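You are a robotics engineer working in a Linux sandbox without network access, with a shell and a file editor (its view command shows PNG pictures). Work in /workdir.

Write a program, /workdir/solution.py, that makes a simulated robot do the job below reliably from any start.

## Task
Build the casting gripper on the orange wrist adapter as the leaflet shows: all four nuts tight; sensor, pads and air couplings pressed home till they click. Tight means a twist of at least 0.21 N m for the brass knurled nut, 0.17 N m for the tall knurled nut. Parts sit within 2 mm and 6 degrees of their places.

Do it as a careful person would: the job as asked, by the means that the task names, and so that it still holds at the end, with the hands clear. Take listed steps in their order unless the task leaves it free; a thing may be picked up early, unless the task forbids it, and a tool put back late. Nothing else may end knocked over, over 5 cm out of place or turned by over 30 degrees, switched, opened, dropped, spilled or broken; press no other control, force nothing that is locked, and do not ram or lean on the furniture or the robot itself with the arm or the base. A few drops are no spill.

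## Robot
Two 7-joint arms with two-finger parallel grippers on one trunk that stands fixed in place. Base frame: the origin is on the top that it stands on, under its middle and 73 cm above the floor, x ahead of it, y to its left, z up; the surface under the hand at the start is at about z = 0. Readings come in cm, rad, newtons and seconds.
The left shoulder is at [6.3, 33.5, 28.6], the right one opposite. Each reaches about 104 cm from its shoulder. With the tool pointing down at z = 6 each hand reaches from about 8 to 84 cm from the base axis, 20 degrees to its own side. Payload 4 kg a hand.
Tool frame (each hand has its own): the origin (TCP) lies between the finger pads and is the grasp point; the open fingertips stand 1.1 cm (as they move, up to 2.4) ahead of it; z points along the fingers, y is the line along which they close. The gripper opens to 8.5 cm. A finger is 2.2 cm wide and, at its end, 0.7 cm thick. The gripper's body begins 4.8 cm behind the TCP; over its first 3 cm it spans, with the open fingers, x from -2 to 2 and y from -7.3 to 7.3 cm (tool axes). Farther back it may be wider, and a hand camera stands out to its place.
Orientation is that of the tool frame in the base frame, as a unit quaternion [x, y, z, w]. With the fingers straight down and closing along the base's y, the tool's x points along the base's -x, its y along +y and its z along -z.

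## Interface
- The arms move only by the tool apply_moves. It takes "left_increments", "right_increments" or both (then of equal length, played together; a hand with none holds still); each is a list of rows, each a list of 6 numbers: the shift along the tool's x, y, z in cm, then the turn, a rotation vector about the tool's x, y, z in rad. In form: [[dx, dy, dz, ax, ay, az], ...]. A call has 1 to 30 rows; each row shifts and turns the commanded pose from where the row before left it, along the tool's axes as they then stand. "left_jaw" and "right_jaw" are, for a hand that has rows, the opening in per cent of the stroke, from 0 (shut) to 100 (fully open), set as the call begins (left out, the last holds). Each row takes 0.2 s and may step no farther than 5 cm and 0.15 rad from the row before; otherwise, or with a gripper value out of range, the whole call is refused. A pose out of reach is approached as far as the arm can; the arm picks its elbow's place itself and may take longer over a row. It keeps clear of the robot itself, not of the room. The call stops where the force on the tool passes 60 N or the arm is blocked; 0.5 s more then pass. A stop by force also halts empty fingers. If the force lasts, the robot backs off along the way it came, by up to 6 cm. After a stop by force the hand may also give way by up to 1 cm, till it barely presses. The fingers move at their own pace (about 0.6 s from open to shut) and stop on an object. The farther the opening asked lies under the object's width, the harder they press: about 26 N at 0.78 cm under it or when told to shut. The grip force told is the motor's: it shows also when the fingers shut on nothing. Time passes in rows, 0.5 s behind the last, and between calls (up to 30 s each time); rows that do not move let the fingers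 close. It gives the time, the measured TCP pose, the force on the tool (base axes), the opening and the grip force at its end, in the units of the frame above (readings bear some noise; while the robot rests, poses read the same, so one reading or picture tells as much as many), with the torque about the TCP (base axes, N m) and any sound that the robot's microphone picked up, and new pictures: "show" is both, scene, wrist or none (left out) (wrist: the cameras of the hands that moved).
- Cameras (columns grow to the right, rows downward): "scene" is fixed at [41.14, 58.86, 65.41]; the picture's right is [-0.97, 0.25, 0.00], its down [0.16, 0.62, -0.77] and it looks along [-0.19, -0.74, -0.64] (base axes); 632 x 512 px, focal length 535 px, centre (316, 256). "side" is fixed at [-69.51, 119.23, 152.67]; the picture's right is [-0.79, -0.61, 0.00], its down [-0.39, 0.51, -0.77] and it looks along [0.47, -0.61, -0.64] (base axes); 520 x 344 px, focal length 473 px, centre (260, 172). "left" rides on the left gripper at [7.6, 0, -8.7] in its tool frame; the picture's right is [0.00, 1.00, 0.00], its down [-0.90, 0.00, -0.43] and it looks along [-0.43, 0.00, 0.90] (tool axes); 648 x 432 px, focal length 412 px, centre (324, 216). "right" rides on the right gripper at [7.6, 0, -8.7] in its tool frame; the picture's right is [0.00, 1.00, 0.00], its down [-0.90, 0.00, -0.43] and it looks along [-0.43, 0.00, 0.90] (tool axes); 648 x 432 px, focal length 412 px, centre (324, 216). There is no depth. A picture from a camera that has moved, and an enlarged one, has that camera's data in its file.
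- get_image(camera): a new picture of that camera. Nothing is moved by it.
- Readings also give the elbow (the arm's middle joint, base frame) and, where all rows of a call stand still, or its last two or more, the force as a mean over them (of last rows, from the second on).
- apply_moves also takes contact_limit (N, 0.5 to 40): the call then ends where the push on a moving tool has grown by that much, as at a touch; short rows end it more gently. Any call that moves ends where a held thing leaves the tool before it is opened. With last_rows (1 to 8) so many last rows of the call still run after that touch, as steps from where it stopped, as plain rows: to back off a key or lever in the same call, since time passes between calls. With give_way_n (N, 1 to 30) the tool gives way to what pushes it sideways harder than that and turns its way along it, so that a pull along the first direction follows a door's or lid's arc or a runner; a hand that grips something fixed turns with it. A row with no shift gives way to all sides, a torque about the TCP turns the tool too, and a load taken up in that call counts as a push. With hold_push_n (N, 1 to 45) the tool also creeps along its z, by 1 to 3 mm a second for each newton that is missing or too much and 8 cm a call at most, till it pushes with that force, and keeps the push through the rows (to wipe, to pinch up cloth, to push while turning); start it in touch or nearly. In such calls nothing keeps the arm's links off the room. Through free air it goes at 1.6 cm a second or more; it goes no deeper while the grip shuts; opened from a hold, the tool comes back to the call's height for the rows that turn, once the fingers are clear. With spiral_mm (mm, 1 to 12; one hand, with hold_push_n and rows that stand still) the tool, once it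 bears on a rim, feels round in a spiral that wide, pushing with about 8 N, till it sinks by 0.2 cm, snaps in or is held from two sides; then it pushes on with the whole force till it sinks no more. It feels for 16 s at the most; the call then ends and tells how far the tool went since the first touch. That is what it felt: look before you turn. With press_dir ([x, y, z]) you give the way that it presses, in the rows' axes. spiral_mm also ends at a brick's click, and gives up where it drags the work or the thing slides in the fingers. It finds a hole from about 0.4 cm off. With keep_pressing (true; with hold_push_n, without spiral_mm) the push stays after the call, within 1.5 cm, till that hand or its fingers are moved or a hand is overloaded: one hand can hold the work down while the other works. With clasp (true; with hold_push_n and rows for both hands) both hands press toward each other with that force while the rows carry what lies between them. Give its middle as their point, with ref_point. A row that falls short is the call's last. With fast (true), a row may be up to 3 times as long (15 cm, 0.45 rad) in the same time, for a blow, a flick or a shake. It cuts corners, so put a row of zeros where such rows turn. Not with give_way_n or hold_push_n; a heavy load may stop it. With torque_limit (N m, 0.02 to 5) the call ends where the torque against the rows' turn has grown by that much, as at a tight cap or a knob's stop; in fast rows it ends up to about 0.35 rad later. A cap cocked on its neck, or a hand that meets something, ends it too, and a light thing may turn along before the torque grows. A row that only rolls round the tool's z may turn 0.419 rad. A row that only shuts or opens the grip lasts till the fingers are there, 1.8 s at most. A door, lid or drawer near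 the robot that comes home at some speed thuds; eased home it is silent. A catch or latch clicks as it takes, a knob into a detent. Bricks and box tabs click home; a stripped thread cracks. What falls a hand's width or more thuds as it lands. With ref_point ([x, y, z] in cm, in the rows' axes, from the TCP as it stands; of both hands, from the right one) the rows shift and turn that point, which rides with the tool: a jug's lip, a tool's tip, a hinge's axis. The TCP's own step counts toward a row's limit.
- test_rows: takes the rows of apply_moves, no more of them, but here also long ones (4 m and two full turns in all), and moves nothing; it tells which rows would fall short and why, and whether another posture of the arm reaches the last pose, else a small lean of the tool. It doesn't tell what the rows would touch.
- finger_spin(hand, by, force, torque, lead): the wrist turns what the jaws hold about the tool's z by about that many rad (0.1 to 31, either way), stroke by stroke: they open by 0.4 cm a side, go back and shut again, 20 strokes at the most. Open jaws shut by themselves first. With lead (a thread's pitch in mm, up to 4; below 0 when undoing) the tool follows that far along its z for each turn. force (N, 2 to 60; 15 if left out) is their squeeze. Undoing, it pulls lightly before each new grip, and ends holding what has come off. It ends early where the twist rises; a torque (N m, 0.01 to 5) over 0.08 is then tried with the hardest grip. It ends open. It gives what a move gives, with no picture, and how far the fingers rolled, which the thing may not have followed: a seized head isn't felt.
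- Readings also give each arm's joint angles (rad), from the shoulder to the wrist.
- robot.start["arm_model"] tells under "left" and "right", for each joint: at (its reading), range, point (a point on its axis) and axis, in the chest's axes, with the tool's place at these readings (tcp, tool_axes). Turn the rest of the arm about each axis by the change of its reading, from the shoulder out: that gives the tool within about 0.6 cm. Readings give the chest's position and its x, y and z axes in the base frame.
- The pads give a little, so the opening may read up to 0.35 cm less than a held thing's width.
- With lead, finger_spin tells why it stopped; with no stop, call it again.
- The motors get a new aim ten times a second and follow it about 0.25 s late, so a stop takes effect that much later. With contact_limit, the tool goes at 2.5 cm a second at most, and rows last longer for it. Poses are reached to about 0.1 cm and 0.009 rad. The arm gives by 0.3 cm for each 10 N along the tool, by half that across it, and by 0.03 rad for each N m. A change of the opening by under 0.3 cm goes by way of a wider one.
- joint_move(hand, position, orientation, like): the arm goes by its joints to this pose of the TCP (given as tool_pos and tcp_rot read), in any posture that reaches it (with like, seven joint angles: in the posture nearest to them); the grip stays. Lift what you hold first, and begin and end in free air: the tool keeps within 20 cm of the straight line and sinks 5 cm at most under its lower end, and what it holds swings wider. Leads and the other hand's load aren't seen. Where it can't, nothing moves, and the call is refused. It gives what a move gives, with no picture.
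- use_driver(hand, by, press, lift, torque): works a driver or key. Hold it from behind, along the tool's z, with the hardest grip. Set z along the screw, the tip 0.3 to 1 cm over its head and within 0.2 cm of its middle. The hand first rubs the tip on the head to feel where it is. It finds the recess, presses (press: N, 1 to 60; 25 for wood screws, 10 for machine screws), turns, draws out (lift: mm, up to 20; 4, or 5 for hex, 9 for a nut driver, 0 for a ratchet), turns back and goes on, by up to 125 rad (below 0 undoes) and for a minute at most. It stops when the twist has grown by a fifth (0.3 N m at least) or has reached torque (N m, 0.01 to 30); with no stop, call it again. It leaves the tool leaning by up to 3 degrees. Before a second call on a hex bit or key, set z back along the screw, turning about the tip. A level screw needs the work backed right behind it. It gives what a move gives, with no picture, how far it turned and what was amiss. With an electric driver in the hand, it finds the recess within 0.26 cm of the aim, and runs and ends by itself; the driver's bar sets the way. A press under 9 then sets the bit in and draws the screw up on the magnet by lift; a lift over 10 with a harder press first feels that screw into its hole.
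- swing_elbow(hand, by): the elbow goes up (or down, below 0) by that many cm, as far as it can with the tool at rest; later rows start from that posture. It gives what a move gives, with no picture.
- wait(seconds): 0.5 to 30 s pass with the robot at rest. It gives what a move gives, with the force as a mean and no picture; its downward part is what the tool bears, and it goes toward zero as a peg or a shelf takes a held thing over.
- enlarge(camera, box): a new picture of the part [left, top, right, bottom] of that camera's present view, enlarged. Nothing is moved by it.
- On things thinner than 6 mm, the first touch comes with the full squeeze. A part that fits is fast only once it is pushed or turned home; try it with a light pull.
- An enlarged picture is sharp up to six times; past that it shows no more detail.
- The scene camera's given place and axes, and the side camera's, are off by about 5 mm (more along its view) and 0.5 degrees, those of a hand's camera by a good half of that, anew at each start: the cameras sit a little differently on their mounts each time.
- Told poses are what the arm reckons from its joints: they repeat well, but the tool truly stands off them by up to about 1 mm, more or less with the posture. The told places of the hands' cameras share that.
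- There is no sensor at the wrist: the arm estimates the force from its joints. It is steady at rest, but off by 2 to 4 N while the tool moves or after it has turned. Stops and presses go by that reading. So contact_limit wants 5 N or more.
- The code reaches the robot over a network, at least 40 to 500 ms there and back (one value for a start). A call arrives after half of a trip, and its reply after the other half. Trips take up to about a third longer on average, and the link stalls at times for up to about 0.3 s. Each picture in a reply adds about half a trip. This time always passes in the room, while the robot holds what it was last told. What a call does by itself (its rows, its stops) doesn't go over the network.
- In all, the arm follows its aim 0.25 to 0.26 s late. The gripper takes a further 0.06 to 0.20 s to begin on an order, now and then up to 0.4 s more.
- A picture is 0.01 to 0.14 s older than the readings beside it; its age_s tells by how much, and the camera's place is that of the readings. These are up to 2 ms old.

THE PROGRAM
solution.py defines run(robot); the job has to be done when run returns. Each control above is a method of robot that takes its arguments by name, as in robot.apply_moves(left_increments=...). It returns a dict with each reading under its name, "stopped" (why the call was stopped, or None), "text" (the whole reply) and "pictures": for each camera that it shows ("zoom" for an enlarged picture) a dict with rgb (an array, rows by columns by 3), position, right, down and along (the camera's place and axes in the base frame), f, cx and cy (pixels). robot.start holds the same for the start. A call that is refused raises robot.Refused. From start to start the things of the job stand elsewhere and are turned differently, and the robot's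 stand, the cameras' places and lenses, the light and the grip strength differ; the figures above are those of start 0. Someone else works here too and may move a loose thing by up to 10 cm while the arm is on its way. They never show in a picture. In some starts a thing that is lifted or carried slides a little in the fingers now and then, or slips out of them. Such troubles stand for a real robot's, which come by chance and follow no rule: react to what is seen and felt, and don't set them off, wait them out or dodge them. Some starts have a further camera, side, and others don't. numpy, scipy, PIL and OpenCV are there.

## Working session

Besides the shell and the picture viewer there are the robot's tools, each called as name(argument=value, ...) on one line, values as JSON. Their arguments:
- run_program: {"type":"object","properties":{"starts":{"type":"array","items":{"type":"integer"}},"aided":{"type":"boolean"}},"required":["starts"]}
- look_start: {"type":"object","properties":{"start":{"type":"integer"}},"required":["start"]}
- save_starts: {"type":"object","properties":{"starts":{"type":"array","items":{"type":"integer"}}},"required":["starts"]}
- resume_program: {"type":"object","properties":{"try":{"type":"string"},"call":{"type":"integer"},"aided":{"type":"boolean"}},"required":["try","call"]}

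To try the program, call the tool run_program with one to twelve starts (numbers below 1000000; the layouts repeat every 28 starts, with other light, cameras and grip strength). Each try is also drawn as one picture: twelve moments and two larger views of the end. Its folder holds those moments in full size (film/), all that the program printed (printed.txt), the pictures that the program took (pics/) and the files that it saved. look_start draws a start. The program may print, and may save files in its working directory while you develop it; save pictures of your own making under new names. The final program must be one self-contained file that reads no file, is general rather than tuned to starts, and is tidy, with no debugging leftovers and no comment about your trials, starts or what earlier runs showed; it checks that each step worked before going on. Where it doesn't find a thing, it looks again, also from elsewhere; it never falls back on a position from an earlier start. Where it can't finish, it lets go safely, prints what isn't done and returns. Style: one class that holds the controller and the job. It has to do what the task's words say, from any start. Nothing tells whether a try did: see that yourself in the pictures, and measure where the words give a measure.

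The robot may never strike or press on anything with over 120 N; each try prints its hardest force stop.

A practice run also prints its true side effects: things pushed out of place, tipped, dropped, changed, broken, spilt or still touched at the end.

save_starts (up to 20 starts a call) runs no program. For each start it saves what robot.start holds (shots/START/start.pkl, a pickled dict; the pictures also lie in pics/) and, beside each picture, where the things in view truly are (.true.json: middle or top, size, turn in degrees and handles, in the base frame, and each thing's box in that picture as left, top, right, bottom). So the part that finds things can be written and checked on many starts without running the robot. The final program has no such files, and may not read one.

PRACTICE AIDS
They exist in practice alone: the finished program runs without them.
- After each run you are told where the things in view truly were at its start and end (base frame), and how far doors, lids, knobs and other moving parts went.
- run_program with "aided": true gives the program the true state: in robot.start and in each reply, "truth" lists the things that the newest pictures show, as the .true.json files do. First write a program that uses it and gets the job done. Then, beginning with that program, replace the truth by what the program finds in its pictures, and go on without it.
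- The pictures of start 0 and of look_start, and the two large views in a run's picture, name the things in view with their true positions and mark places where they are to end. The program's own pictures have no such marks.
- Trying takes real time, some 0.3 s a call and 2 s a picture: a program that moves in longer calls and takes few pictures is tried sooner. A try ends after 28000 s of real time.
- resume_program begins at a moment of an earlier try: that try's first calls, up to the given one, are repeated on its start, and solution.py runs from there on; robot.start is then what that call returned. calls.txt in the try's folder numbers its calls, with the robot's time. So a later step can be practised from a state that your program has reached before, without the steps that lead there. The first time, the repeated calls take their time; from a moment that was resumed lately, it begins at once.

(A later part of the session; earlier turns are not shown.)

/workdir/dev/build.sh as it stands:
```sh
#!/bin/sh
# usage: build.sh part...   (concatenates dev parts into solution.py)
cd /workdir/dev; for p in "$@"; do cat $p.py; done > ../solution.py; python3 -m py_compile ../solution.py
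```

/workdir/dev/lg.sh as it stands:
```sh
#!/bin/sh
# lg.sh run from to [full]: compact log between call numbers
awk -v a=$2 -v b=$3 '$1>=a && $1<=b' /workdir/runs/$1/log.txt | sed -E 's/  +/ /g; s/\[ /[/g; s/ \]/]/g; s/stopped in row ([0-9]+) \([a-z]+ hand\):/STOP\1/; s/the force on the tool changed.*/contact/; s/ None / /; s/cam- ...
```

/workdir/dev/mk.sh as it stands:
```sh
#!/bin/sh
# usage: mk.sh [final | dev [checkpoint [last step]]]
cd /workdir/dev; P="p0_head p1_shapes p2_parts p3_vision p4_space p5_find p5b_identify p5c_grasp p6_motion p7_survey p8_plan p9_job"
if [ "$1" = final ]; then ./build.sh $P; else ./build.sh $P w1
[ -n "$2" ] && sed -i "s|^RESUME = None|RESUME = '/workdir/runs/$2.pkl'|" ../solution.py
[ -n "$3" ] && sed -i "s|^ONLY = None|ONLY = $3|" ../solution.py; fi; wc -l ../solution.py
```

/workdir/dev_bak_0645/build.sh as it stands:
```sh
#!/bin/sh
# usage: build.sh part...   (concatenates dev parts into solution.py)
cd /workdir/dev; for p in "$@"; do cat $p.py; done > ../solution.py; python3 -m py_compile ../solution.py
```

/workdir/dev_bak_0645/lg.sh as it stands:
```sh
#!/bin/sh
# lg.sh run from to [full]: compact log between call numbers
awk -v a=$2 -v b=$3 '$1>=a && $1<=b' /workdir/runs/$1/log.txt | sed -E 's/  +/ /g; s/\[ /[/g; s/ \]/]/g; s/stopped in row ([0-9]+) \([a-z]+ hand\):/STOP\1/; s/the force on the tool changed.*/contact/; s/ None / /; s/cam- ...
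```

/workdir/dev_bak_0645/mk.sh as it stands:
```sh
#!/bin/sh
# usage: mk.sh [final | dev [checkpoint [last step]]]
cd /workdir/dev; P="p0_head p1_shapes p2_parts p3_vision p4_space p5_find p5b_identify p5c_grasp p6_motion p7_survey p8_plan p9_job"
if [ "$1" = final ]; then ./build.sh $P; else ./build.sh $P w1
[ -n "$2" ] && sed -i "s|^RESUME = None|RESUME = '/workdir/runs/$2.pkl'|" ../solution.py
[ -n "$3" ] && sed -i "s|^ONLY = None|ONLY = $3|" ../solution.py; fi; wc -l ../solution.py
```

```bash
cd /workdir; cp solution.py dev/final_024.py; ls runs/024_start206 runs/024_start206/film; tail -5 runs/024_start206/calls.txt
```

```text
runs/024_start206:
calls.txt
film
film.png
pics
printed.txt
solution.py

runs/024_start206/film:
00_0s.png
01_41s.png
02_95s.png
03_172s.png
04_241s.png
05_354s.png
06_513s.png
07_709s.png
08_949s.png
09_1174s.png
10_1380s.png
11_1548s.png
536 1538.5 s apply_moves
537 1541.8 s apply_moves
538 1542.1 s enlarge
539 1545.9 s apply_moves
540 1547.7 s apply_moves
```

View /workdir/runs/024_start206/film.png

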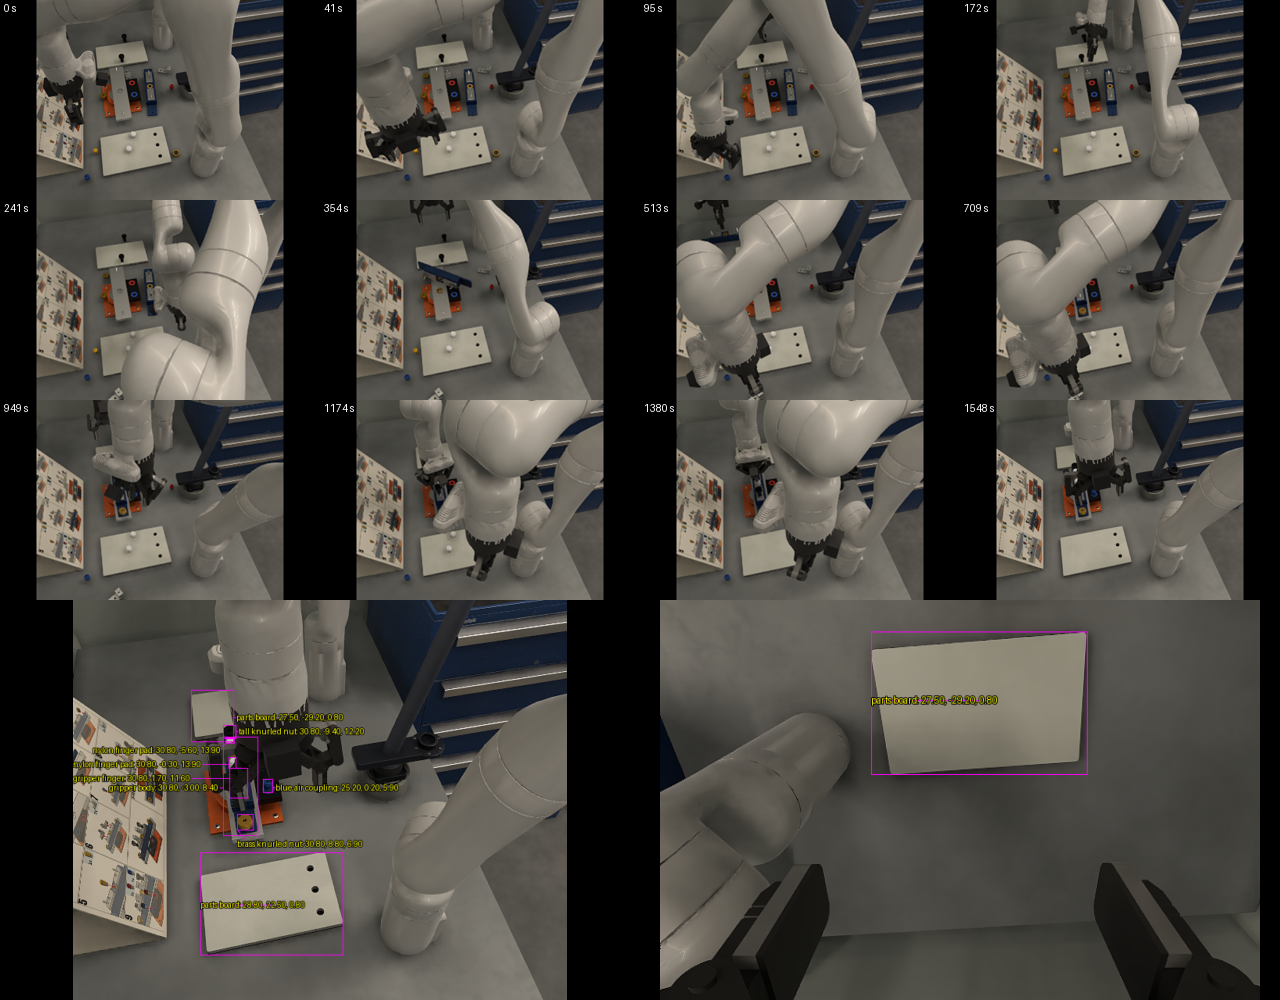

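```bash
cd /workdir; ls runs/024_start197/pics | grep png | tail -45 | tr '\n' ' '; python3 - <<'E'
import glob,cv2,numpy as np
fs=sorted(glob.glob('/workdir/runs/024_start197/pics/*.png'))[-36:]
ims=[]
for f in fs:
    im=cv2.resize(cv2.imread(f),(270,180)); cv2.putText(im,f.split('/')[-1][:-4],(3,14),0,.45,(0,255,255),1); ims.append(im)
cv2.imwrite('/workdir/pics/s197.png',np.vstack([np.hstack(ims[i:i+6]) for i in range(0,36,6)]))
E
```

```text
288_right.png 294_right.png 296_zoom.png 303_right.png 310_zoom.png 316_right.png 325_right.png 327_zoom.png 330_zoom.png 337_right.png 339_right.png 341_zoom.png 343_zoom.png 345_zoom.png 352_right.png 375_right.png 377_zoom.png 386_right.png 392_zoom.png 400_right.png 423_right.png 426_zoom.png 428_zoom.png 435_left.png 442_left.png 447_zoom.png 455_right.png 461_zoom.png 467_right.png 482_right.png 484_zoom.png 491_right.png 497_right.png 499_zoom.png 501_right.png 504_left.png 506_zoom.png 508_zoom.png 510_zoom.png 519_left.png 527_zoom.png 534_right.png 541_zoom.png 547_right.png 554_right.png 
```

View /workdir/pics/s197.png

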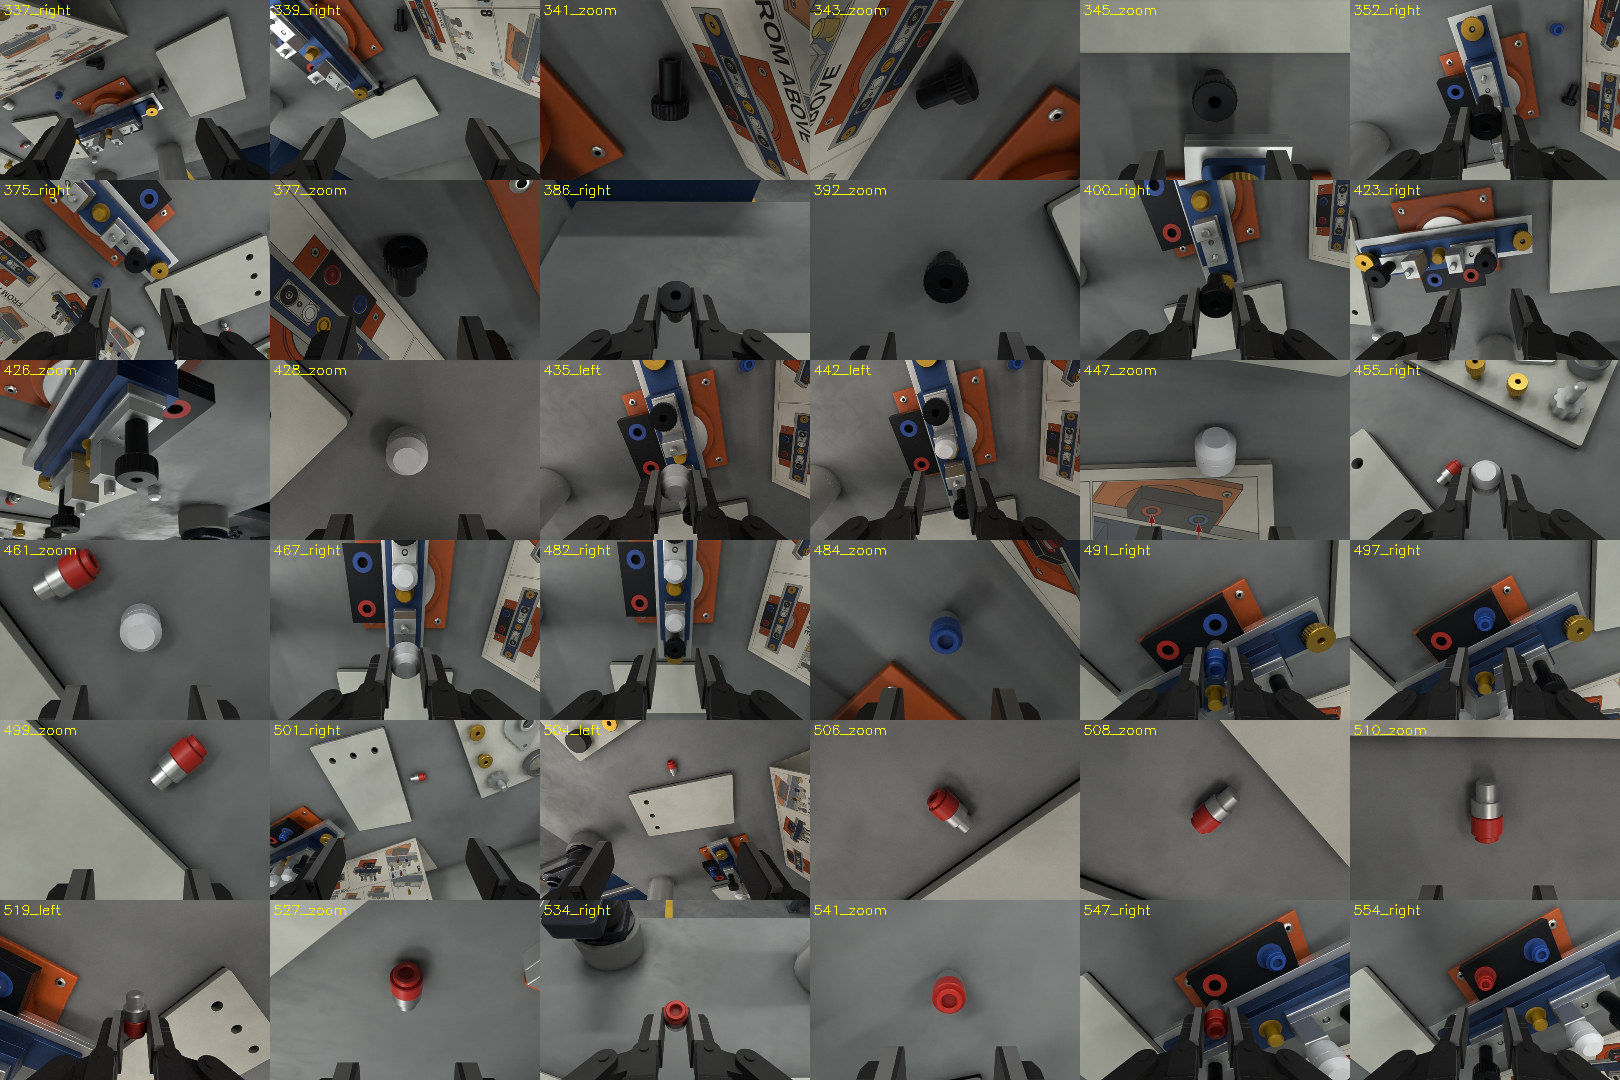

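```bash
cd /workdir; dev/mk.sh dev; grep -n "^DROP\|^TRIALS\|^LADDER" solution.py
```

```text
2426 ../solution.py
2291:LADDER = {}
2292:TRIALS = ()
2293:DROP = {}
```

run_program(starts=[200,219,206,220,202,203,215,223], aided=true)

```text
start 200: the program ran to its end; ended at 1432 s after 483 calls; force stops 0; side effects: none; picture: runs/025_start200/film.png
truly, at the start (base frame, cm): centring ring middle [20.9, 23.9, 0.6], turned 65.0 degrees; gripper body middle [17.8, 7.0, 3.2], turned -90.0 degrees; gripper finger middle [22.9, -31.8, 2.2], turned -90.0 degrees; gripper finger middle [42.7, -1.1, 1.2], turned 63.0 degrees; part sensor middle [30.5, 23.2, 1.4], turned 64.0 degrees; blue air coupling middle [6.7, 20.8, 1.7], turned -169.0 degrees; red air coupling middle [43.9, 45.7, 1.7], turned -130.0 degrees; brass knurled nut middle [7.9, 10.0, 1.0], turned -15.0 degrees; brass knurled nut middle [21.4, -12.4, 2.5], turned 60.0 degrees; tall knurled nut middle [12.0, -18.6, 1.9], turned -48.0 degrees; tall knurled nut middle [39.6, -7.1, 1.9], turned -64.0 degrees; nylon finger pad middle [13.6, 24.1, 1.1], turned -62.0 degrees; nylon finger pad middle [12.5, 8.6, 1.1], turned -13.0 degrees; leaflet middle [53.6, 3.0, 13.3], turned -90.0 degrees; parts board middle [26.9, 35.1, 0.8], turned -91.0 degrees; parts board middle [28.8, -18.5, 0.8], turned -90.0 degrees
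truly, at the end (base frame, cm): centring ring middle [30.8, 7.0, 5.2], turned 121.0 degrees; gripper body middle [30.9, 7.1, 8.4], turned -90.0 degrees; gripper finger middle [30.8, 11.7, 11.6], turned 90.0 degrees; gripper finger middle [30.8, 2.4, 11.6], turned -90.0 degrees; part sensor middle [30.9, 7.1, 9.0], turned 60.0 degrees; blue air coupling middle [25.2, 10.2, 5.9], turned 147.0 degrees; red air coupling middle [25.3, 3.8, 5.9], turned -24.0 degrees; brass knurled nut middle [30.8, 18.8, 6.9], turned -71.0 degrees; brass knurled nut middle [30.8, -4.8, 6.9], turned -43.0 degrees; tall knurled nut middle [30.9, 0.7, 12.2], turned 20.0 degrees; tall knurled nut middle [30.9, 13.5, 12.2], turned -29.0 degrees; nylon finger pad middle [30.8, 4.4, 13.9], turned 58.0 degrees; nylon finger pad middle [30.8, 9.7, 13.9], turned 61.0 degrees; parts board middle [26.9, 35.1, 0.8], turned -91.0 degrees; parts board middle [28.8, -18.5, 0.8], turned -90.0 degrees; knurled pump nut middle [26.3, 57.5, 2.8], turned 90.0 degrees
Setback: the body is no longer where it was.
The gripper is built.
t 1432 calls 483 cpu 133

start 219: the program ran to its end; ended at 1217 s after 416 calls; force stops 0; side effects: none; picture: runs/025_start219/film.png
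truly, at the start (base frame, cm): centring ring middle [41.5, -25.1, 2.1], turned -139.0 degrees; gripper body middle [23.2, -52.4, 3.2], turned -89.0 degrees; gripper finger middle [18.8, -70.2, 2.2], turned 151.0 degrees; gripper finger middle [30.4, -71.7, 3.7], turned -155.0 degrees; part sensor middle [30.5, -18.9, 1.9], turned -166.0 degrees; blue air coupling middle [53.4, -27.9, 1.7], turned -76.0 degrees; red air coupling middle [41.0, -38.6, 1.7], turned 80.0 degrees; brass knurled nut middle [25.0, -89.4, 1.0], turned 3.0 degrees; brass knurled nut middle [25.3, -77.1, 2.5], turned 69.0 degrees; tall knurled nut middle [46.3, -68.6, 1.0], turned 114.0 degrees; tall knurled nut middle [48.4, -81.1, 1.9], turned 65.0 degrees; nylon finger pad middle [18.0, -40.1, 1.1], turned -14.0 degrees; nylon finger pad middle [17.1, -53.5, 1.1], turned -128.0 degrees; pump rotor middle [43.8, -1.0, 3.7], turned 90.0 degrees; pump liner middle [43.8, 7.0, 2.4], turned 90.0 degrees; pump flange middle [35.2, 6.0, 2.4], turned -90.0 degrees
truly, at the end (base frame, cm): centring ring middle [35.8, -53.0, 5.2], turned 74.0 degrees; gripper body middle [35.8, -53.0, 8.4], turned -90.0 degrees; gripper finger middle [35.8, -48.3, 11.6], turned 90.0 degrees; gripper finger middle [35.8, -57.7, 11.6], turned -90.0 degrees; part sensor middle [35.8, -53.0, 9.0], turned -166.0 degrees; blue air coupling middle [30.2, -49.8, 5.9], turned 59.0 degrees; red air coupling middle [30.2, -56.2, 5.9], turned 50.0 degrees; brass knurled nut middle [35.8, -64.8, 6.9], turned -174.0 degrees; brass knurled nut middle [35.8, -41.2, 6.9], turned 56.0 degrees; tall knurled nut middle [35.8, -59.4, 12.2], turned 98.0 degrees; tall knurled nut middle [35.8, -46.6, 12.2], turned 26.0 degrees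; nylon finger pad middle [35.8, -50.3, 13.9], turned -89.0 degrees; nylon finger pad middle [35.8, -55.7, 13.9], turned 22.0 degrees; valve piston middle [23.8, 8.5, 3.6], turned 90.0 degrees; valve spring middle [23.8, 3.5, 2.9], turned 90.0 degrees; pump flange middle [35.2, 6.0, 2.4], turned -90.0 degrees
Setback: the left arm was held up (stopped in row 6 (left hand): the arm was blocked (hand on the other arm); the commanded pose is now the measured one).
The gripper is built.
t 1217 calls 416 cpu 94

start 206: the program ran to its end; ended at 1336 s after 459 calls; force stops 0; side effects: none; picture: runs/025_start206/film.png
truly, at the start (base frame, cm): centring ring middle [14.4, 27.0, 0.6], turned -20.0 degrees; gripper body middle [17.9, -4.2, 3.2], turned -96.0 degrees; gripper finger middle [9.3, -14.0, 2.2], turned -26.0 degrees; gripper finger middle [26.1, -12.3, 2.9], turned 90.0 degrees; part sensor middle [42.7, 20.3, 1.4], turned 30.0 degrees; blue air coupling middle [46.0, 29.6, 1.7], turned 92.0 degrees; red air coupling middle [8.6, -2.6, 1.7], turned -29.0 degrees; brass knurled nut middle [37.9, -4.4, 1.8], turned -140.0 degrees; brass knurled nut middle [36.0, -16.4, 1.0], turned 154.0 degrees; tall knurled nut middle [27.6, -23.8, 3.4], turned -22.0 degrees; tall knurled nut middle [24.4, -40.1, 1.9], turned -173.0 degrees; nylon finger pad middle [28.5, 16.9, 2.6], turned 111.0 degrees; nylon finger pad middle [30.9, 22.4, 2.6], turned -138.0 degrees; leaflet middle [56.7, 4.2, 13.3], turned -92.0 degrees; parts board middle [28.8, 22.5, 0.8], turned -90.0 degrees; knurled pump nut middle [32.3, 47.5, 2.8], turned 90.0 degrees
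truly, at the end (base frame, cm): centring ring middle [30.8, -3.0, 5.2], turned 37.0 degrees; gripper body middle [30.8, -3.0, 8.4], turned -90.0 degrees; gripper finger middle [30.8, 1.7, 11.6], turned 90.0 degrees; gripper finger middle [30.8, -7.6, 11.6], turned -90.0 degrees; part sensor middle [30.8, -3.0, 9.0], turned 120.0 degrees; blue air coupling middle [25.2, 0.2, 5.9], turned 90.0 degrees; red air coupling middle [25.3, -6.3, 6.0], turned 2.0 degrees; brass knurled nut middle [30.8, 8.8, 6.9], turned -76.0 degrees; brass knurled nut middle [30.8, -14.8, 6.9], turned -144.0 degrees; tall knurled nut middle [30.8, -9.4, 12.2], turned -47.0 degrees; tall knurled nut middle [30.8, 3.4, 12.2], turned -7.0 degrees; nylon finger pad middle [30.8, -0.3, 13.9], turned 33.0 degrees; nylon finger pad middle [30.8, -5.6, 13.9], turned -94.0 degrees; parts board middle [27.5, -29.3, 0.8], turned -90.0 degrees; parts board middle [28.8, 22.5, 0.8], turned -90.0 degrees; knurled pump nut middle [32.3, 47.5, 2.8], turned 90.0 degrees
Setback: the body does not sit in the fingers as it should.
Setback: the body slipped out of the right hand.
The gripper is built.
t 1336 calls 459 cpu 123

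start 220: the program ran to its end; ended at 2326 s after 852 calls; force stops 0; side effects: none; picture: runs/025_start220/film.png
truly, at the start (base frame, cm): centring ring middle [14.2, 28.0, 0.6], turned -123.0 degrees; gripper body middle [17.8, -2.9, 3.2], turned -88.0 degrees; gripper finger middle [9.9, -16.6, 2.2], turned 105.0 degrees; gripper finger middle [19.3, -42.2, 2.2], turned -115.0 degrees; part sensor middle [11.4, -7.3, 1.4], turned -95.0 degrees; blue air coupling middle [6.4, 25.2, 1.7], turned 161.0 degrees; red air coupling middle [25.9, 35.8, 1.7], turned 157.0 degrees; brass knurled nut middle [11.2, -2.8, 1.0], turned 96.0 degrees; brass knurled nut middle [44.9, -32.7, 1.0], turned -51.0 degrees; tall knurled nut middle [25.5, -9.9, 2.7], turned 164.0 degrees; tall knurled nut middle [35.4, -20.1, 1.9], turned -96.0 degrees; nylon finger pad middle [39.5, 12.3, 1.1], turned -64.0 degrees; nylon finger pad middle [25.6, 6.9, 1.1], turned -166.0 degrees; pump rotor middle [38.8, 49.0, 3.7], turned 90.0 degrees; knurled pump nut middle [32.3, 47.5, 2.8], turned 90.0 degrees; leaflet middle [54.5, 0.5, 13.3], turned -96.0 degrees
truly, at the end (base frame, cm): centring ring middle [30.8, -3.0, 5.2], turned -36.0 degrees; gripper body middle [30.8, -2.9, 8.4], turned -90.0 degrees; gripper finger middle [9.9, -16.6, 2.2], turned 105.0 degrees; gripper finger middle [19.3, -42.2, 2.2], turned -115.0 degrees; part sensor middle [4.1, -6.3, 0.8], turned -97.0 degrees; blue air coupling middle [6.4, 25.2, 1.7], turned 161.0 degrees; red air coupling middle [25.9, 35.8, 1.7], turned 157.0 degrees; brass knurled nut middle [30.8, -14.8, 6.9], turned 80.0 degrees; brass knurled nut middle [30.8, 8.8, 6.9], turned -109.0 degrees;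 tall knurled nut middle [19.9, 35.1, 1.9], turned 113.0 degrees; tall knurled nut middle [35.4, -20.1, 1.9], turned -96.0 degrees; nylon finger pad middle [39.5, 12.3, 1.1], turned -64.0 degrees; nylon finger pad middle [10.8, 16.9, 1.1], turned 19.0 degrees; parts board middle [28.0, -28.1, 0.8], turned -93.0 degrees; parts board middle [28.8, 22.5, 0.8], turned -90.0 degrees; knurled pump nut middle [26.3, 47.5, 2.8], turned 90.0 degrees
Setback: the pad needs another grip.
Setback: the left hand did not get hold of the tall nut.
Setback: the left hand did not get hold of the sensor.
Setback: no hand can take the sensor.
Setback: no hand can take the sensor.
Setback: no hand can take the sensor.
Setback: no hand can take the sensor.
Setback: no hand can take the sensor.
Giving up: the setbacks do not end.
Not fitted: sensor, finger, finger, tall nut, tall nut, pad, pad, blue coupling, red coupling.
t 2326 calls 852 cpu 572

start 202: the program ran to its end; ended at 1406 s after 441 calls; force stops 0; side effects: none; picture: runs/025_start202/film.png
truly, at the start (base frame, cm): centring ring middle [37.3, -22.6, 0.6], turned 123.0 degrees; gripper body middle [22.5, -48.7, 3.2], turned -11.0 degrees; gripper finger middle [18.6, -64.8, 2.2], turned -131.0 degrees; gripper finger middle [22.3, -38.6, 2.2], turned 35.0 degrees; part sensor middle [21.2, -23.4, 1.4], turned 118.0 degrees; blue air coupling middle [13.5, -0.4, 1.7], turned -140.0 degrees; red air coupling middle [19.2, -28.4, 1.7], turned 174.0 degrees; brass knurled nut middle [35.8, -73.5, 1.0], turned -168.0 degrees; brass knurled nut middle [19.1, -72.9, 1.0], turned 46.0 degrees; tall knurled nut middle [30.3, -67.6, 3.4], turned 53.0 degrees; tall knurled nut middle [37.5, -66.0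, 3.4], turned -156.0 degrees; nylon finger pad middle [41.9, -10.5, 2.6], turned -74.0 degrees; nylon finger pad middle [24.7, 5.2, 1.1], turned -144.0 degrees; parts board middle [35.6, -7.6, 0.8], turned -89.0 degrees; knurled pump nut middle [37.3, 12.5, 2.8], turned 90.0 degrees; pump rotor middle [43.8, 14.0, 3.7], turned 90.0 degrees
truly, at the end (base frame, cm): centring ring middle [35.8, -38.0, 5.2], turned 78.0 degrees; gripper body middle [35.8, -38.1, 8.4], turned 90.0 degrees; gripper finger middle [35.9, -33.4, 11.6], turned 90.0 degrees; gripper finger middle [35.8, -42.7, 11.6], turned -90.0 degrees; part sensor middle [35.8, -38.1, 9.0], turned 12.0 degrees; blue air coupling middle [30.2, -34.8, 5.9], turned -171.0 degrees; red air coupling middle [30.2, -41.2, 5.9], turned 173.0 degrees; brass knurled nut middle [35.8, -26.2, 6.9], turned -155.0 degrees; brass knurled nut middle [35.8, -49.8, 6.9], turned 36.0 degrees; tall knurled nut middle [35.9, -31.7, 12.2], turned 135.0 degrees; tall knurled nut middle [35.8, -44.5, 12.2], turned 163.0 degrees; nylon finger pad middle [35.8, -40.7, 13.9], turned 30.0 degrees; nylon finger pad middle [35.9, -35.4, 13.9], turned -176.0 degrees; knurled valve cap middle [23.8, 13.0, 2.8], turned 90.0 degrees; pump flange middle [35.2, 21.0, 2.4], turned -90.0 degrees; knurled pump nut middle [31.3, 12.5, 2.8], turned 90.0 degrees
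The gripper is built.
t 1406 calls 441 cpu 94

start 203: the program ran to its end; ended at 1141 s after 424 calls; force stops 0; side effects: none; picture: runs/025_start203/film.png
truly, at the start (base frame, cm): centring ring middle [47.3, -11.2, 0.6], turned 125.0 degrees; gripper body middle [16.5, -50.9, 3.2], turned 163.0 degrees; gripper finger middle [39.6, -57.2, 3.1], turned 63.0 degrees; gripper finger middle [48.2, -73.8, 2.0], turned 165.0 degrees; part sensor middle [9.6, -7.7, 1.4], turned -99.0 degrees; blue air coupling middle [42.3, -24.7, 1.7], turned -56.0 degrees; red air coupling middle [39.1, 1.4, 1.7], turned 1.0 degrees; brass knurled nut middle [19.8, -33.6, 1.0], turned -131.0 degrees; brass knurled nut middle [14.6, -63.9, 1.0], turned -83.0 degrees; tall knurled nut middle [44.4, -47.8, 1.9], turned 66.0 degrees; tall knurled nut middle [19.3, -70.5, 1.9], turned 93.0 degrees; nylon finger pad middle [29.6, 0.6, 1.1], turned 153.0 degrees; nylon finger pad middle [44.6, -41.1, 1.1], turned -178.0 degrees; leaflet middle [59.4, -36.3, 13.3], turned -94.0 degrees; parts board middle [33.8, -12.5, 0.8], turned -90.0 degrees; knurled pump nut middle [37.3, 12.5, 2.8], turned 90.0 degrees
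truly, at the end (base frame, cm): centring ring middle [35.8, -38.0, 5.2], turned -23.0 degrees; gripper body middle [35.9, -38.0, 8.4], turned -90.0 degrees; gripper finger middle [35.9, -33.3, 11.6], turned 90.0 degrees; gripper finger middle [35.8, -42.7, 11.6], turned -90.0 degrees; part sensor middle [35.9, -38.0, 9.0], turned -10.0 degrees; blue air coupling middle [30.2, -34.8, 5.9], turned 109.0 degrees; red air coupling middle [30.2, -41.2, 5.9], turned -119.0 degrees; brass knurled nut middle [35.8, -49.8, 6.9], turned -133.0 degrees; brass knurled nut middle [35.8, -26.2, 6.9], turned 110.0 degrees; tall knurled nut middle [35.9, -31.6, 12.2], turned 23.0 degrees; tall knurled nut middle [35.9, -44.4, 12.2], turned -64.0 degrees; nylon finger pad middle [35.9, -35.3, 13.9], turned -176.0 degrees; nylon finger pad middle [35.8, -40.7, 13.9], turned -177.0 degrees; pump flange middle [35.2, 21.0, 2.4], turned -90.0 degrees; knurled pump nut middle [31.3, 12.5, 2.8], turned 90.0 degrees; parts board middle [33.8, 18.0, 0.8], turned -90.0 degrees
The gripper is built.
t 1141 calls 424 cpu 80

start 215: the program ran to its end; ended at 1760 s after 659 calls; force stops 0; side effects: none; picture: runs/025_start215/film.png
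truly, at the start (base frame, cm): centring ring middle [39.7, -11.1, 0.6], turned -74.0 degrees; gripper body middle [10.4, -52.4, 3.2], turned -127.0 degrees; gripper finger middle [32.4, -85.5, 2.2], turned -120.0 degrees; gripper finger middle [28.1, -62.1, 2.2], turned 87.0 degrees; part sensor middle [44.6, -36.1, 1.4], turned -111.0 degrees; blue air coupling middle [19.5, -34.1, 1.7], turned 13.0 degrees; red air coupling middle [9.0, -25.6, 1.7], turned 67.0 degrees; brass knurled nut middle [43.7, -58.0, 1.0], turned -64.0 degrees; brass knurled nut middle [19.4, -70.2, 1.3], turned 92.0 degrees; tall knurled nut middle [47.3, -74.8, 1.0], turned -173.0 degrees; tall knurled nut middle [7.5, -79.3, 1.0], turned -79.0 degrees; nylon finger pad middle [19.5, -22.6, 1.1], turned 152.0 degrees; nylon finger pad middle [40.5, -33.8, 1.1], turned 31.0 degrees; pump rotor middle [43.8, 4.0, 3.7], turned 90.0 degrees; knurled pump nut middle [37.3, 2.5, 2.8], turned 90.0 degrees; pump liner middle [43.8, 12.0, 2.4], turned 90.0 degrees
truly, at the end (base frame, cm): centring ring middle [35.8, -48.0, 5.2], turned 167.0 degrees; gripper body middle [35.9, -48.0, 8.4], turned 90.0 degrees; gripper finger middle [35.8, -52.6, 11.6], turned -90.0 degrees; gripper finger middle [35.9, -43.3, 11.6], turned 89.0 degrees; part sensor middle [35.9, -48.0, 9.0], turned 100.0 degrees; blue air coupling middle [30.2, -44.8, 5.9], turned -39.0 degrees; red air coupling middle [30.2, -51.2, 5.9], turned -161.0 degrees; brass knurled nut middle [35.8, -36.2, 6.9], turned 129.0 degrees; brass knurled nut middle [35.8, -59.8, 6.9], turned 154.0 degrees; tall knurled nut middle [35.9, -41.6, 12.2], turned 71.0 degrees; tall knurled nut middle [35.9, -54.4, 12.2], turned -107.0 degrees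; nylon finger pad middle [35.8, -45.3, 13.9], turned -122.0 degrees; nylon finger pad middle [35.8, -50.6, 13.9], turned 92.0 degrees; pump flange middle [35.2, 11.0, 2.4], turned -90.0 degrees; valve piston middle [23.8, 13.5, 3.6], turned 90.0 degrees; pump liner middle [43.8, 12.0, 2.4], turned 90.0 degrees
Setback: the right hand did not get hold of the brass nut.
Setback: the tall nut needs another grip.
Setback: the tall nut needs another grip.
Setback: the tall nut needs another grip.
Setback: the tall nut needs another grip.
Setback: the blue coupling slipped out of the left hand.
Setback: the blue coupling slipped out of the left hand.
The gripper is built.
t 1760 calls 659 cpu 156

start 223: the program ran to its end; ended at 406 s after 193 calls; force stops 31, the hardest at 75 N; side effects: none; picture: runs/025_start223/film.png
truly, at the start (base frame, cm): centring ring middle [34.5, -12.7, 2.1], turned 98.0 degrees; gripper body middle [25.6, -35.4, 3.3], turned 85.0 degrees; gripper finger middle [28.0, -72.0, 2.2], turned -142.0 degrees; gripper finger middle [40.8, -43.3, 2.2], turned 177.0 degrees; part sensor middle [41.1, -16.5, 1.4], turned -86.0 degrees; blue air coupling middle [26.8, 9.4, 1.7], turned -76.0 degrees; red air coupling middle [46.5, -33.4, 1.7], turned 129.0 degrees; brass knurled nut middle [12.3, -54.6, 1.2], turned 91.0 degrees; brass knurled nut middle [17.8, -46.4, 1.0], turned -7.0 degrees; tall knurled nut middle [35.8, -66.3, 1.9], turned -65.0 degrees; tall knurled nut middle [41.9, -36.6, 2.7], turned 133.0 degrees; nylon finger pad middle [22.1, -17.2, 1.1], turned -160.0 degrees; nylon finger pad middle [41.0, 3.2, 1.1], turned -6.0 degrees; parts board middle [29.8, -57.8, 0.8], turned -89.0 degrees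; pump rotor middle [43.8, 19.0, 3.7], turned 90.0 degrees; knurled pump nut middle [37.3, 17.5, 2.8], turned 90.0 degrees
truly, at the end (base frame, cm): centring ring middle [35.8, -33.0, 5.2], turned 65.0 degrees; gripper body middle [25.5, -35.4, 3.2], turned 86.0 degrees; gripper finger middle [28.0, -72.0, 2.2], turned -142.0 degrees; gripper finger middle [40.8, -43.3, 2.2], turned 177.0 degrees; part sensor middle [41.1, -16.5, 1.4], turned -86.0 degrees; blue air coupling middle [26.8, 9.4, 1.7], turned -76.0 degrees; red air coupling middle [46.5, -33.4, 1.7], turned 129.0 degrees; brass knurled nut middle [12.3, -54.6, 1.2], turned 91.0 degrees; brass knurled nut middle [17.8, -46.4, 1.0], turned -7.0 degrees; tall knurled nut middle [35.8, -66.3, 1.9], turned -65.0 degrees; tall knurled nut middle [48.8, -67.1, 1.9], turned -73.0 degrees; nylon finger pad middle [22.1, -17.2, 1.1], turned -160.0 degrees; nylon finger pad middle [41.0, 3.2, 1.1], turned -6.0 degrees; knurled pump nut middle [37.3, 17.5, 2.8], turned 90.0 degrees; knurled pump nut middle [31.3, 17.5, 2.8], turned 90.0 degrees; pump rotor middle [43.8, 19.0, 3.7], turned 90.0 degrees
the right arm was held up (stopped in row 3 (right hand): the force on the tool passed its limit at 60 N (the readings are from after the stop); the commanded pose is now the measured one).
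Setback: the right arm was held up (stopped in row 2 (right hand): the force on the tool passed its limit at 60 N (the readings are from after the stop); the commanded pose is now the measured one).
Setback: the right arm was held up (stopped in row 2 (right hand): the force on the tool passed its limit at 60 N (the readings are from after the stop); the commanded pose is now the measured one).
Setback: the right arm was held up (stopped in row 2 (right hand): the force on the tool passed its limit at 60 N (the readings are from after the stop); the commanded pose is now the measured one).
Setback: the body slipped out of the right hand.
Setback: the body caught on something.
Setback: the right arm was held up (stopped in row 4 (right hand): the force on the tool passed its limit at 60 N (the readings are from after the stop); the commanded pose is now the measured one).
Setback: the right arm was held up (stopped in row 4 (right hand): the force on the tool passed its limit at 60 N (the readings are from after the stop); the commanded pose is now the measured one).
Setback: the right arm was held up (stopped in row 4 (right hand): the force on the tool passed its limit at 60 N (the readings are from after the stop); the commanded pose is now the measured one).
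Setback: the right arm was held up (stopped in row 4 (right hand): the force on the tool passed its limit at 60 N (the readings are from after the stop); the commanded pose is now the measured one).
Setback: the right arm was held up (stopped in row 4 (right hand): the force on the tool passed its limit at 60 N (the readings are from after the stop); the commanded pose is now the measured one).
Giving up: the setbacks do not end.
Setback: the body slipped out of the right hand.
Setback: the right arm was held up (stopped in row 3 (right hand): the force on the tool passed its limit at 75 N (the readings are from after the stop); the commanded pose is now the measured one).
Setback: the right arm was held up (stopped in row 2 (right hand): the force on the tool passed its limit at 60 N (the readings are from after the stop); the commanded pose is now the measured one).
Not fitted: body, brass nut, brass nut, sensor, finger, finger, tall nut, tall nut, pad, pad, blue coupling, red coupling.
t 406 calls 193 cpu 100
```

```bash
cd /workdir; dev/mk.sh final; grep -n "step1:body" runs/025_start223/log.txt | head -2; dev/lg.sh 025_start223 100 150 full | cut -c1-230
```

```text
2285 ../solution.py
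156: 103  266.4  > advance step1:body
157: 103  266.4    > plan_for step1:body
 100 262.4 play r 1 0 {cl'15'} at [35.79 -33.07 9.33] err [-0.12 -0.01 -0.06] [6 -1 2] F [-1 1 0] Tz -0.01 w 0.0 q [-0.2 0.4 -0.2 2.3 0.2 0.5 1.1] 
 101 264.9 play r 16 {cl'12'} at [35.83 -33.06 8.25] err [-0.08 -0. -0.] [3 0 2] F [1 0 3] Tz 0.05 w 0.0 q [-0.2 0.4 -0.2 2.3 0.2 0.5 1.1] STOP
 101 264.9 < press_home True 
 102 266.4 play r 4 at [35.79 -33.01 15.78] err [-0.12 0.02 0.03] [4 -2 2] F [1 -1 -1] Tz -0.06 w 0.0 q [-0.3 0.2 -0.3 2.2 0.1 0.7 1.2] 
 103 266.4 look r v035 
 103 266.4 seat motion [0. -0.01 0.] [1. 0. -0.]
 103 266.4 seen-seat True est-true [0.05 0.02 0.02] tilt 0.0 true 0 yaw -30.0 true 65.0 [0. 0. 0.]
 103 266.4 > advance step1:body
 103 266.4 > plan_for step1:body
 103 266.4 < plan_for plan(right body@[25.61 -35.34 3.24] T2 s86.5 c21 g0.56 tool [25.2 -40.64 3.63]/[156.1 -95.6] open 5.8 place [9.85 -63.98 0.]/[0. -150.]) cpu 3
 103 266.4 > take plan(right body@[25.61 -35.34 3.24] T2 s86.5 c21 g0.56 tool [25.2 -40.64 3.63]/[156.1 -95.6] open 5.8 place [9.85 -63.98 0.]/[0. -150.])
 104 274.8 play r 22 5.80 at [25.14 -43.94 11.15] err [-0.12 0.02 0.02] [-3 -3 -1] F [3 0 2] Tz 0.37 w 5.83 q [-0.6 0.4 0.4 2.3 -0.5 0.9 -0.3] 
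 105 274.8 look r v036 
 105 274.8 moved [0.06,0.00] body@[25.6 -35.28 3.26] T3 s49.6 est-true [0. 0.12 -0.04] tilt 2.6 true 3 yaw 175.4 true 85.0
 106 276.7 play r 1 {cl'15'} at [25.15 -43.93 11.13] err [-0.11 -0.03 -0.01] [0 -6 4] F [0 0 0] Tz 0.0 w 5.83 q [-0.6 0.4 0.4 2.3 -0.5 0.9 -0.3] 
 107 280.7 play r 2 {cl'9'} at [25.13 -40.56 3.62] err [-0.06 0.02 -0.02] [0 -6 4] F [-4 0 -1] Tz -0.18 w 5.83 q [-0.6 0.6 0.2 2.4 -0.8 0.6 -0.1] 
 108 282.5 play r 1 0 at [25.16 -40.58 3.61] err [-0.03 0. -0.03] [-5 -11 3] F [-4 -3 -1] Tz -0.13 w 4.41 q [-0.7 0.6 0.2 2.4 -0.8 0.6 -0.1] 
 109 284.0 play r 11 {cl'20'} at [25.14 -40.57 3.61] err [-0.01 0.01 -0.04] [-4 -15 -1] F [0 0 0] Tz 0.2 w 4.41 q [-0.7 0.6 0.2 2.4 -0.8 0.6 -0.1] STOP
 109 284.0 ! take the body caught on something
 109 284.0 ! advance the body caught on something
 109 284.0 > recover
 110 285.2 STOPPED STOP3 the force on the tool passed its limit at 74 N (the readings are from after the stop); th
 111 286.1 play r 4 at [25.17 -40.6 4.14] err [0.02 -0.02 0.49] [-2 -6 4] F [0 0 15] Tz -0.17 w 4.41 q [-0.6 0.6 0.2 2.4 -0.7 0.6 -0.1] EXC
 111 286.1 > put_aside right
 111 286.1 > put_down right [9.85 -63.98 0.]/[0. -150.]
 112 287.4 STOPPED STOP2 the force on the tool passed its limit at 64 N (the readings are from after the stop); th
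 113 288.2 play r 10 at [25.19 -40.53 4.36] err [0.04 0.05 0.71] [10 2 5] F [3 2 23] Tz 0.3 w 4.41 q [-0.6 0.6 0.2 2.4 -0.7 0.6 -0.1] EXC
 113 288.2 ! put_down the right arm was held up (STOP2 the force on the tool passed its limit at 64 N (the readings are from after the stop); the commanded pose is now the measured one)
 113 288.2 ! put_aside the right arm was held up (STOP2 the force on the tool passed its limit at 64 N (the readings are from after the stop); the commanded pose is now the measured one)
 113 288.2 ! recover the right arm was held up (STOP2 the force on the tool passed its limit at 64 N (the readings are from after the stop); the commanded pose is now the measured one)
 113 288.2 > recover
 114 289.4 STOPPED STOP3 the force on the tool passed its limit at 60 N (the readings are from after the stop); th
 115 290.3 play r 4 at [25.13 -40.47 3.9] err [-0.02 0.11 0.25] [10 -29 -4] F [2 3 26] Tz -0.06 w 4.41 q [-0.7 0.6 0.2 2.4 -0.8 0.6 -0.] EXC
 115 290.3 > put_aside right
 115 290.3 > put_down right [9.85 -63.98 0.]/[0. -150.]
 116 291.7 STOPPED STOP3 the force on the tool passed its limit at 60 N (the readings are from after the stop); th
 117 292.8 play r 8 at [25.12 -41.47 3.79] err [-0.03 -0.89 0.14] [-27 -7 11] F [-8 -20 2] Tz -0.42 w 4.41 q [-0.6 0.6 0.2 2.4 -0.7 0.6 -0.1] EXC
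 117 292.8 ! put_down the right arm was held up (STOP3 the force on the tool passed its limit at 60 N (the readings are from after the stop); the commanded pose is now the measured one)
 117 292.8 ! put_aside the right arm was held up (STOP3 the force on the tool passed its limit at 60 N (the readings are from after the stop); the commanded pose is now the measured one)
 117 292.8 ! recover the right arm was held up (STOP3 the force on the tool passed its limit at 60 N (the readings are from after the stop); the commanded pose is now the measured one)
 117 292.8 > recover
 118 293.9 STOPPED STOP3 the force on the tool passed its limit at 60 N (the readings are from after the stop); th
 119 294.7 play r 4 at [25.13 -41.29 4.2] err [-0.02 -0.71 0.55] [-8 -3 6] F [-4 -9 17] Tz 0.15 w 4.41 q [-0.6 0.6 0.3 2.4 -0.7 0.6 -0.1] EXC
 119 294.7 > put_aside right
 119 294.7 > put_down right [9.85 -63.98 0.]/[0. -150.]
 120 296.0 STOPPED STOP2 the force on the tool passed its limit at 60 N (the readings are from after the stop); th
 121 296.8 play r 10 at [25.12 -41.27 4.22] err [-0.03 -0.69 0.57] [-5 -5 4] F [-4 -10 14] Tz 0.29 w 4.41 q [-0.6 0.6 0.3 2.4 -0.7 0.6 -0.1] EXC
 121 296.8 ! put_down the right arm was held up (STOP2 the force on the tool passed its limit at 60 N (the readings are from after the stop); the commanded pose is now the measured one)
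 121 296.8 ! put_aside the right arm was held up (STOP2 the force on the tool passed its limit at 60 N (the readings are from after the stop); the commanded pose is now the measured one)
 121 296.8 ! recover the right arm was held up (STOP2 the force on the tool passed its limit at 60 N (the readings are from after the stop); the commanded pose is now the measured one)
 121 296.8 > recover
 122 298.0 STOPPED STOP3 the force on the tool passed its limit at 60 N (the readings are from after the stop); th
 123 298.8 play r 4 at [25.13 -41.08 4.32] err [-0.02 -0.5 0.67] [-7 -4 6] F [0 -7 22] Tz 0.59 w 4.41 q [-0.6 0.6 0.3 2.4 -0.7 0.6 -0.1] EXC
 123 298.8 > put_aside right
 123 298.8 > put_down right [9.85 -63.98 0.]/[0. -150.]
 124 300.1 STOPPED STOP2 the force on the tool passed its limit at 60 N (the readings are from after the stop); th
 125 300.9 play r 10 at [25.15 -40.92 4.41] err [-0. -0.34 0.76] [-4 -7 4] F [1 -4 22] Tz 0.28 w 4.41 q [-0.6 0.6 0.3 2.4 -0.7 0.6 -0.1] EXC
 125 300.9 ! put_down the right arm was held up (STOP2 the force on the tool passed its limit at 60 N (the readings are from after the stop); the commanded pose is now the measured one)
 125 300.9 ! put_aside the right arm was held up (STOP2 the force on the tool passed its limit at 60 N (the readings are from after the stop); the commanded pose is now the measured one)
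 125 300.9 ! recover the right arm was held up (STOP2 the force on the tool passed its limit at 60 N (the readings are from after the stop); the commanded pose is now the measured one)
 125 300.9 > recover
 126 302.1 STOPPED STOP3 the force on the tool passed its limit at 60 N (the readings are from after the stop); th
 127 302.9 play r 4 at [25.17 -40.85 4.47] err [0.02 -0.27 0.82] [-4 -4 4] F [1 -5 23] Tz 0.26 w 4.41 q [-0.6 0.6 0.3 2.4 -0.7 0.6 -0.1] EXC
 127 302.9 > put_aside right
 127 302.9 > put_down right [9.85 -63.98 0.]/[0. -150.]
 128 304.2 STOPPED STOP2 the force on the tool passed its limit at 60 N (the readings are from after the stop); th
 129 305.0 play r 10 at [25.17 -40.76 4.36] err [0.02 -0.18 0.71] [-1 -10 3] F [1 -3 19] Tz 0.21 w 4.41 q [-0.6 0.6 0.2 2.4 -0.7 0.6 -0.1] EXC
 129 305.0 ! put_down the right arm was held up (STOP2 the force on the tool passed its limit at 60 N (the readings are from after the stop); the commanded pose is now the measured one)
 129 305.0 ! put_aside the right arm was held up (STOP2 the force on the tool passed its limit at 60 N (the readings are from after the stop); the commanded pose is now the measured one)
 129 305.0 ! recover the right arm was held up (STOP2 the force on the tool passed its limit at 60 N (the readings are from after the stop); the commanded pose is now the measured one)
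 129 305.0 > recover
 130 306.2 STOPPED STOP3 the force on the tool passed its limit at 60 N (the readings are from after the stop); th
 131 307.1 play r 4 at [25.15 -40.69 4.49] err [-0. -0.11 0.84] [7 -6 4] F [0 -4 23] Tz 0.35 w 4.41 q [-0.6 0.6 0.3 2.4 -0.7 0.6 -0.1] EXC
 131 307.1 > put_aside right
 131 307.1 > put_down right [9.85 -63.98 0.]/[0. -150.]
 132 308.5 STOPPED STOP3 the held thing left the tool; the commanded pose is now the measured one
 132 308.5 play r 10 at [25.27 -40.35 9.53] err [0. 0. 0.] [0 0 0] F [0 1 0] Tz -0.09 w 0.0 q [-0.6 0.4 0.3 2.4 -0.6 0.8 -0.2] EXC
 132 308.5 ! put_down the body slipped out of the right hand
 132 308.5 ! put_aside the body slipped out of the right hand
 132 308.5 ! recover the body slipped out of the right hand
 132 308.5 > recover
 133 310.2 play r 5 at [25.07 -43.79 17.02] err [-0.01 -0.12 -0.01] [-1 -1 0] F [2 1 0] Tz -0.05 w 0.0 q [-0.5 0.2 0.4 2.2 -0.4 1.1 -0.4] 
 133 310.2 > advance step1:body
 133 310.2 > search body
 134 311.7 play r 4 8.50 at [20.55 -44.05 28.2] err [-0.03 -0.03 0.01] [-1 -3 -6] F [1 1 -2] Tz 0.08 w 8.51 q [-0.6 -0.2 0.3 2.2 -0.2 1.3 -1.1] 
 135 311.7 look r v037 
 136 318.7 play r 30 8.50 at [24.23 -32.42 29.83] err [0. -0.02 -0.04] [-4 -4 0] F [0 0 1] Tz 0.03 w 8.51 q [0.5 -0.3 0.3 2.1 0.1 1.3 1.8] 
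 137 318.7 look r v038 
 137 318.7 > take_stock [v037,v038]
 138 320.9 play r 4 8.50 at [24.24 -34.59 28.46] err [-0. -0.04 -0.08] [-3 4 0] F [-1 1 1] Tz 0.11 w 8.51 q [0.7 -0.4 0.5 2.2 0.2 1.3 2.4] 
 139 320.9 look r v039 
 139 320.9 examined [25.85 -35.48 3.] body@[25.56 -35.4 3.21] T0 s124.6 est-true [0.06 0. 0.01] tilt 0.0 true 1 yaw 175.4 true 85.0
 139 320.9 > plan_for step1:body
 139 320.9 < plan_for plan(right body@[25.56 -35.4 3.21] T0 s124.6 c25 g0.42 tool [25.14 -40.69 3.33]/[146.7 -94.6] open 5.8 place [9.85 -66.98 0.]/[0. -120.]) cpu 1
 139 320.9 > take plan(right body@[25.56 -35.4 3.21] T0 s124.6 c25 g0.42 tool [25.14 -40.69 3.33]/[146.7 -94.6] open 5.8 place [9.85 -66.98 0.]/[0. -120.])
 140 337.7 play r 30 5.80 at [24.77 -45.31 11.33] err [-0.11 -0.12 -0.07] [-1 4 -3] F [3 2 1] Tz 0.14 w 5.79 q [-0.3 0.7 1. 2.2 -0.7 1.3 0.3] 
 141 339.8 swing_elbow [-0.7 0.5 0.4 2.2 -0.5 1.1 0.] sag 0.6
 142 340.9 play r 2 5.80 at [24.63 -45.67 10.77] err [-0.12 -0.07 -0.06] [1 2 -2] F [2 2 1] Tz -0.04 w 5.79 q [-0.7 0.5 0.5 2.2 -0.6 1.1 -0.1] 
 143 340.9 look r v040 
 143 340.9 moved [0.15,0.01] body@[25.53 -35.32 3.3] T1 s43.1 est-true [0.03 0.08 0.1] tilt 0.8 true 1 yaw 175.3 true 85.0
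 144 342.4 play r 1 {cl'15'} at [24.76 -45.63 10.89] err [-0.05 -0.12 -0.05] [2 -1 1] F [0 0 -1] Tz 0.05 w 5.79 q [-0.7 0.5 0.5 2.2 -0.6 1.1 -0.1] 
 145 346.6 play r 2 {cl'9'} at [25.02 -40.65 3.41] err [-0.08 -0.04 -0.03] [3 -2 1] F [-1 -2 2] Tz -0.02 w 5.79 q [-0.7 0.7 0.3 2.3 -0.8 0.8 0.1] 
 146 348.4 play r 1 0 at [25.1 -40.67 3.43] err [-0. -0.06 -0.01] [4 0 -2] F [1 0 1] Tz -0.52 w 4.41 q [-0.7 0.7 0.3 2.3 -0.8 0.8 0.1] 
 147 349.7 play r 11 {cl'20'} at [25.1 -40.67 3.43] err [-0. -0.06 -0.01] [2 0 -2] F [1 1 0] Tz 0.19 w 4.41 q [-0.7 0.7 0.3 2.3 -0.8 0.8 0.1] STOP
 147 349.7 ! take the body caught on something
 147 349.7 ! advance the body caught on something
 147 349.7 > recover
 148 350.8 STOPPED STOP3 the force on the tool passed its limit at 60 N (the readings are from after the stop); th
 149 351.7 play r 4 at [25.12 -40.7 3.64] err [0.02 -0.09 0.2] [5 8 1] F [3 -2 5] Tz 0.43 w 4.41 q [-0.7 0.7 0.3 2.3 -0.8 0.8 0.1] EXC
 149 351.7 > put_aside right
 149 351.7 > put_down right [9.85 -66.98 0.]/[0. -120.]
 150 353.2 STOPPED STOP4 the force on the tool passed its limit at 60 N (the readings are from after the stop); th
```

```bash
cd /workdir; python3 dev/rl.py 025_start223 a223 36 37 38 39
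```

```text
(no output)
```

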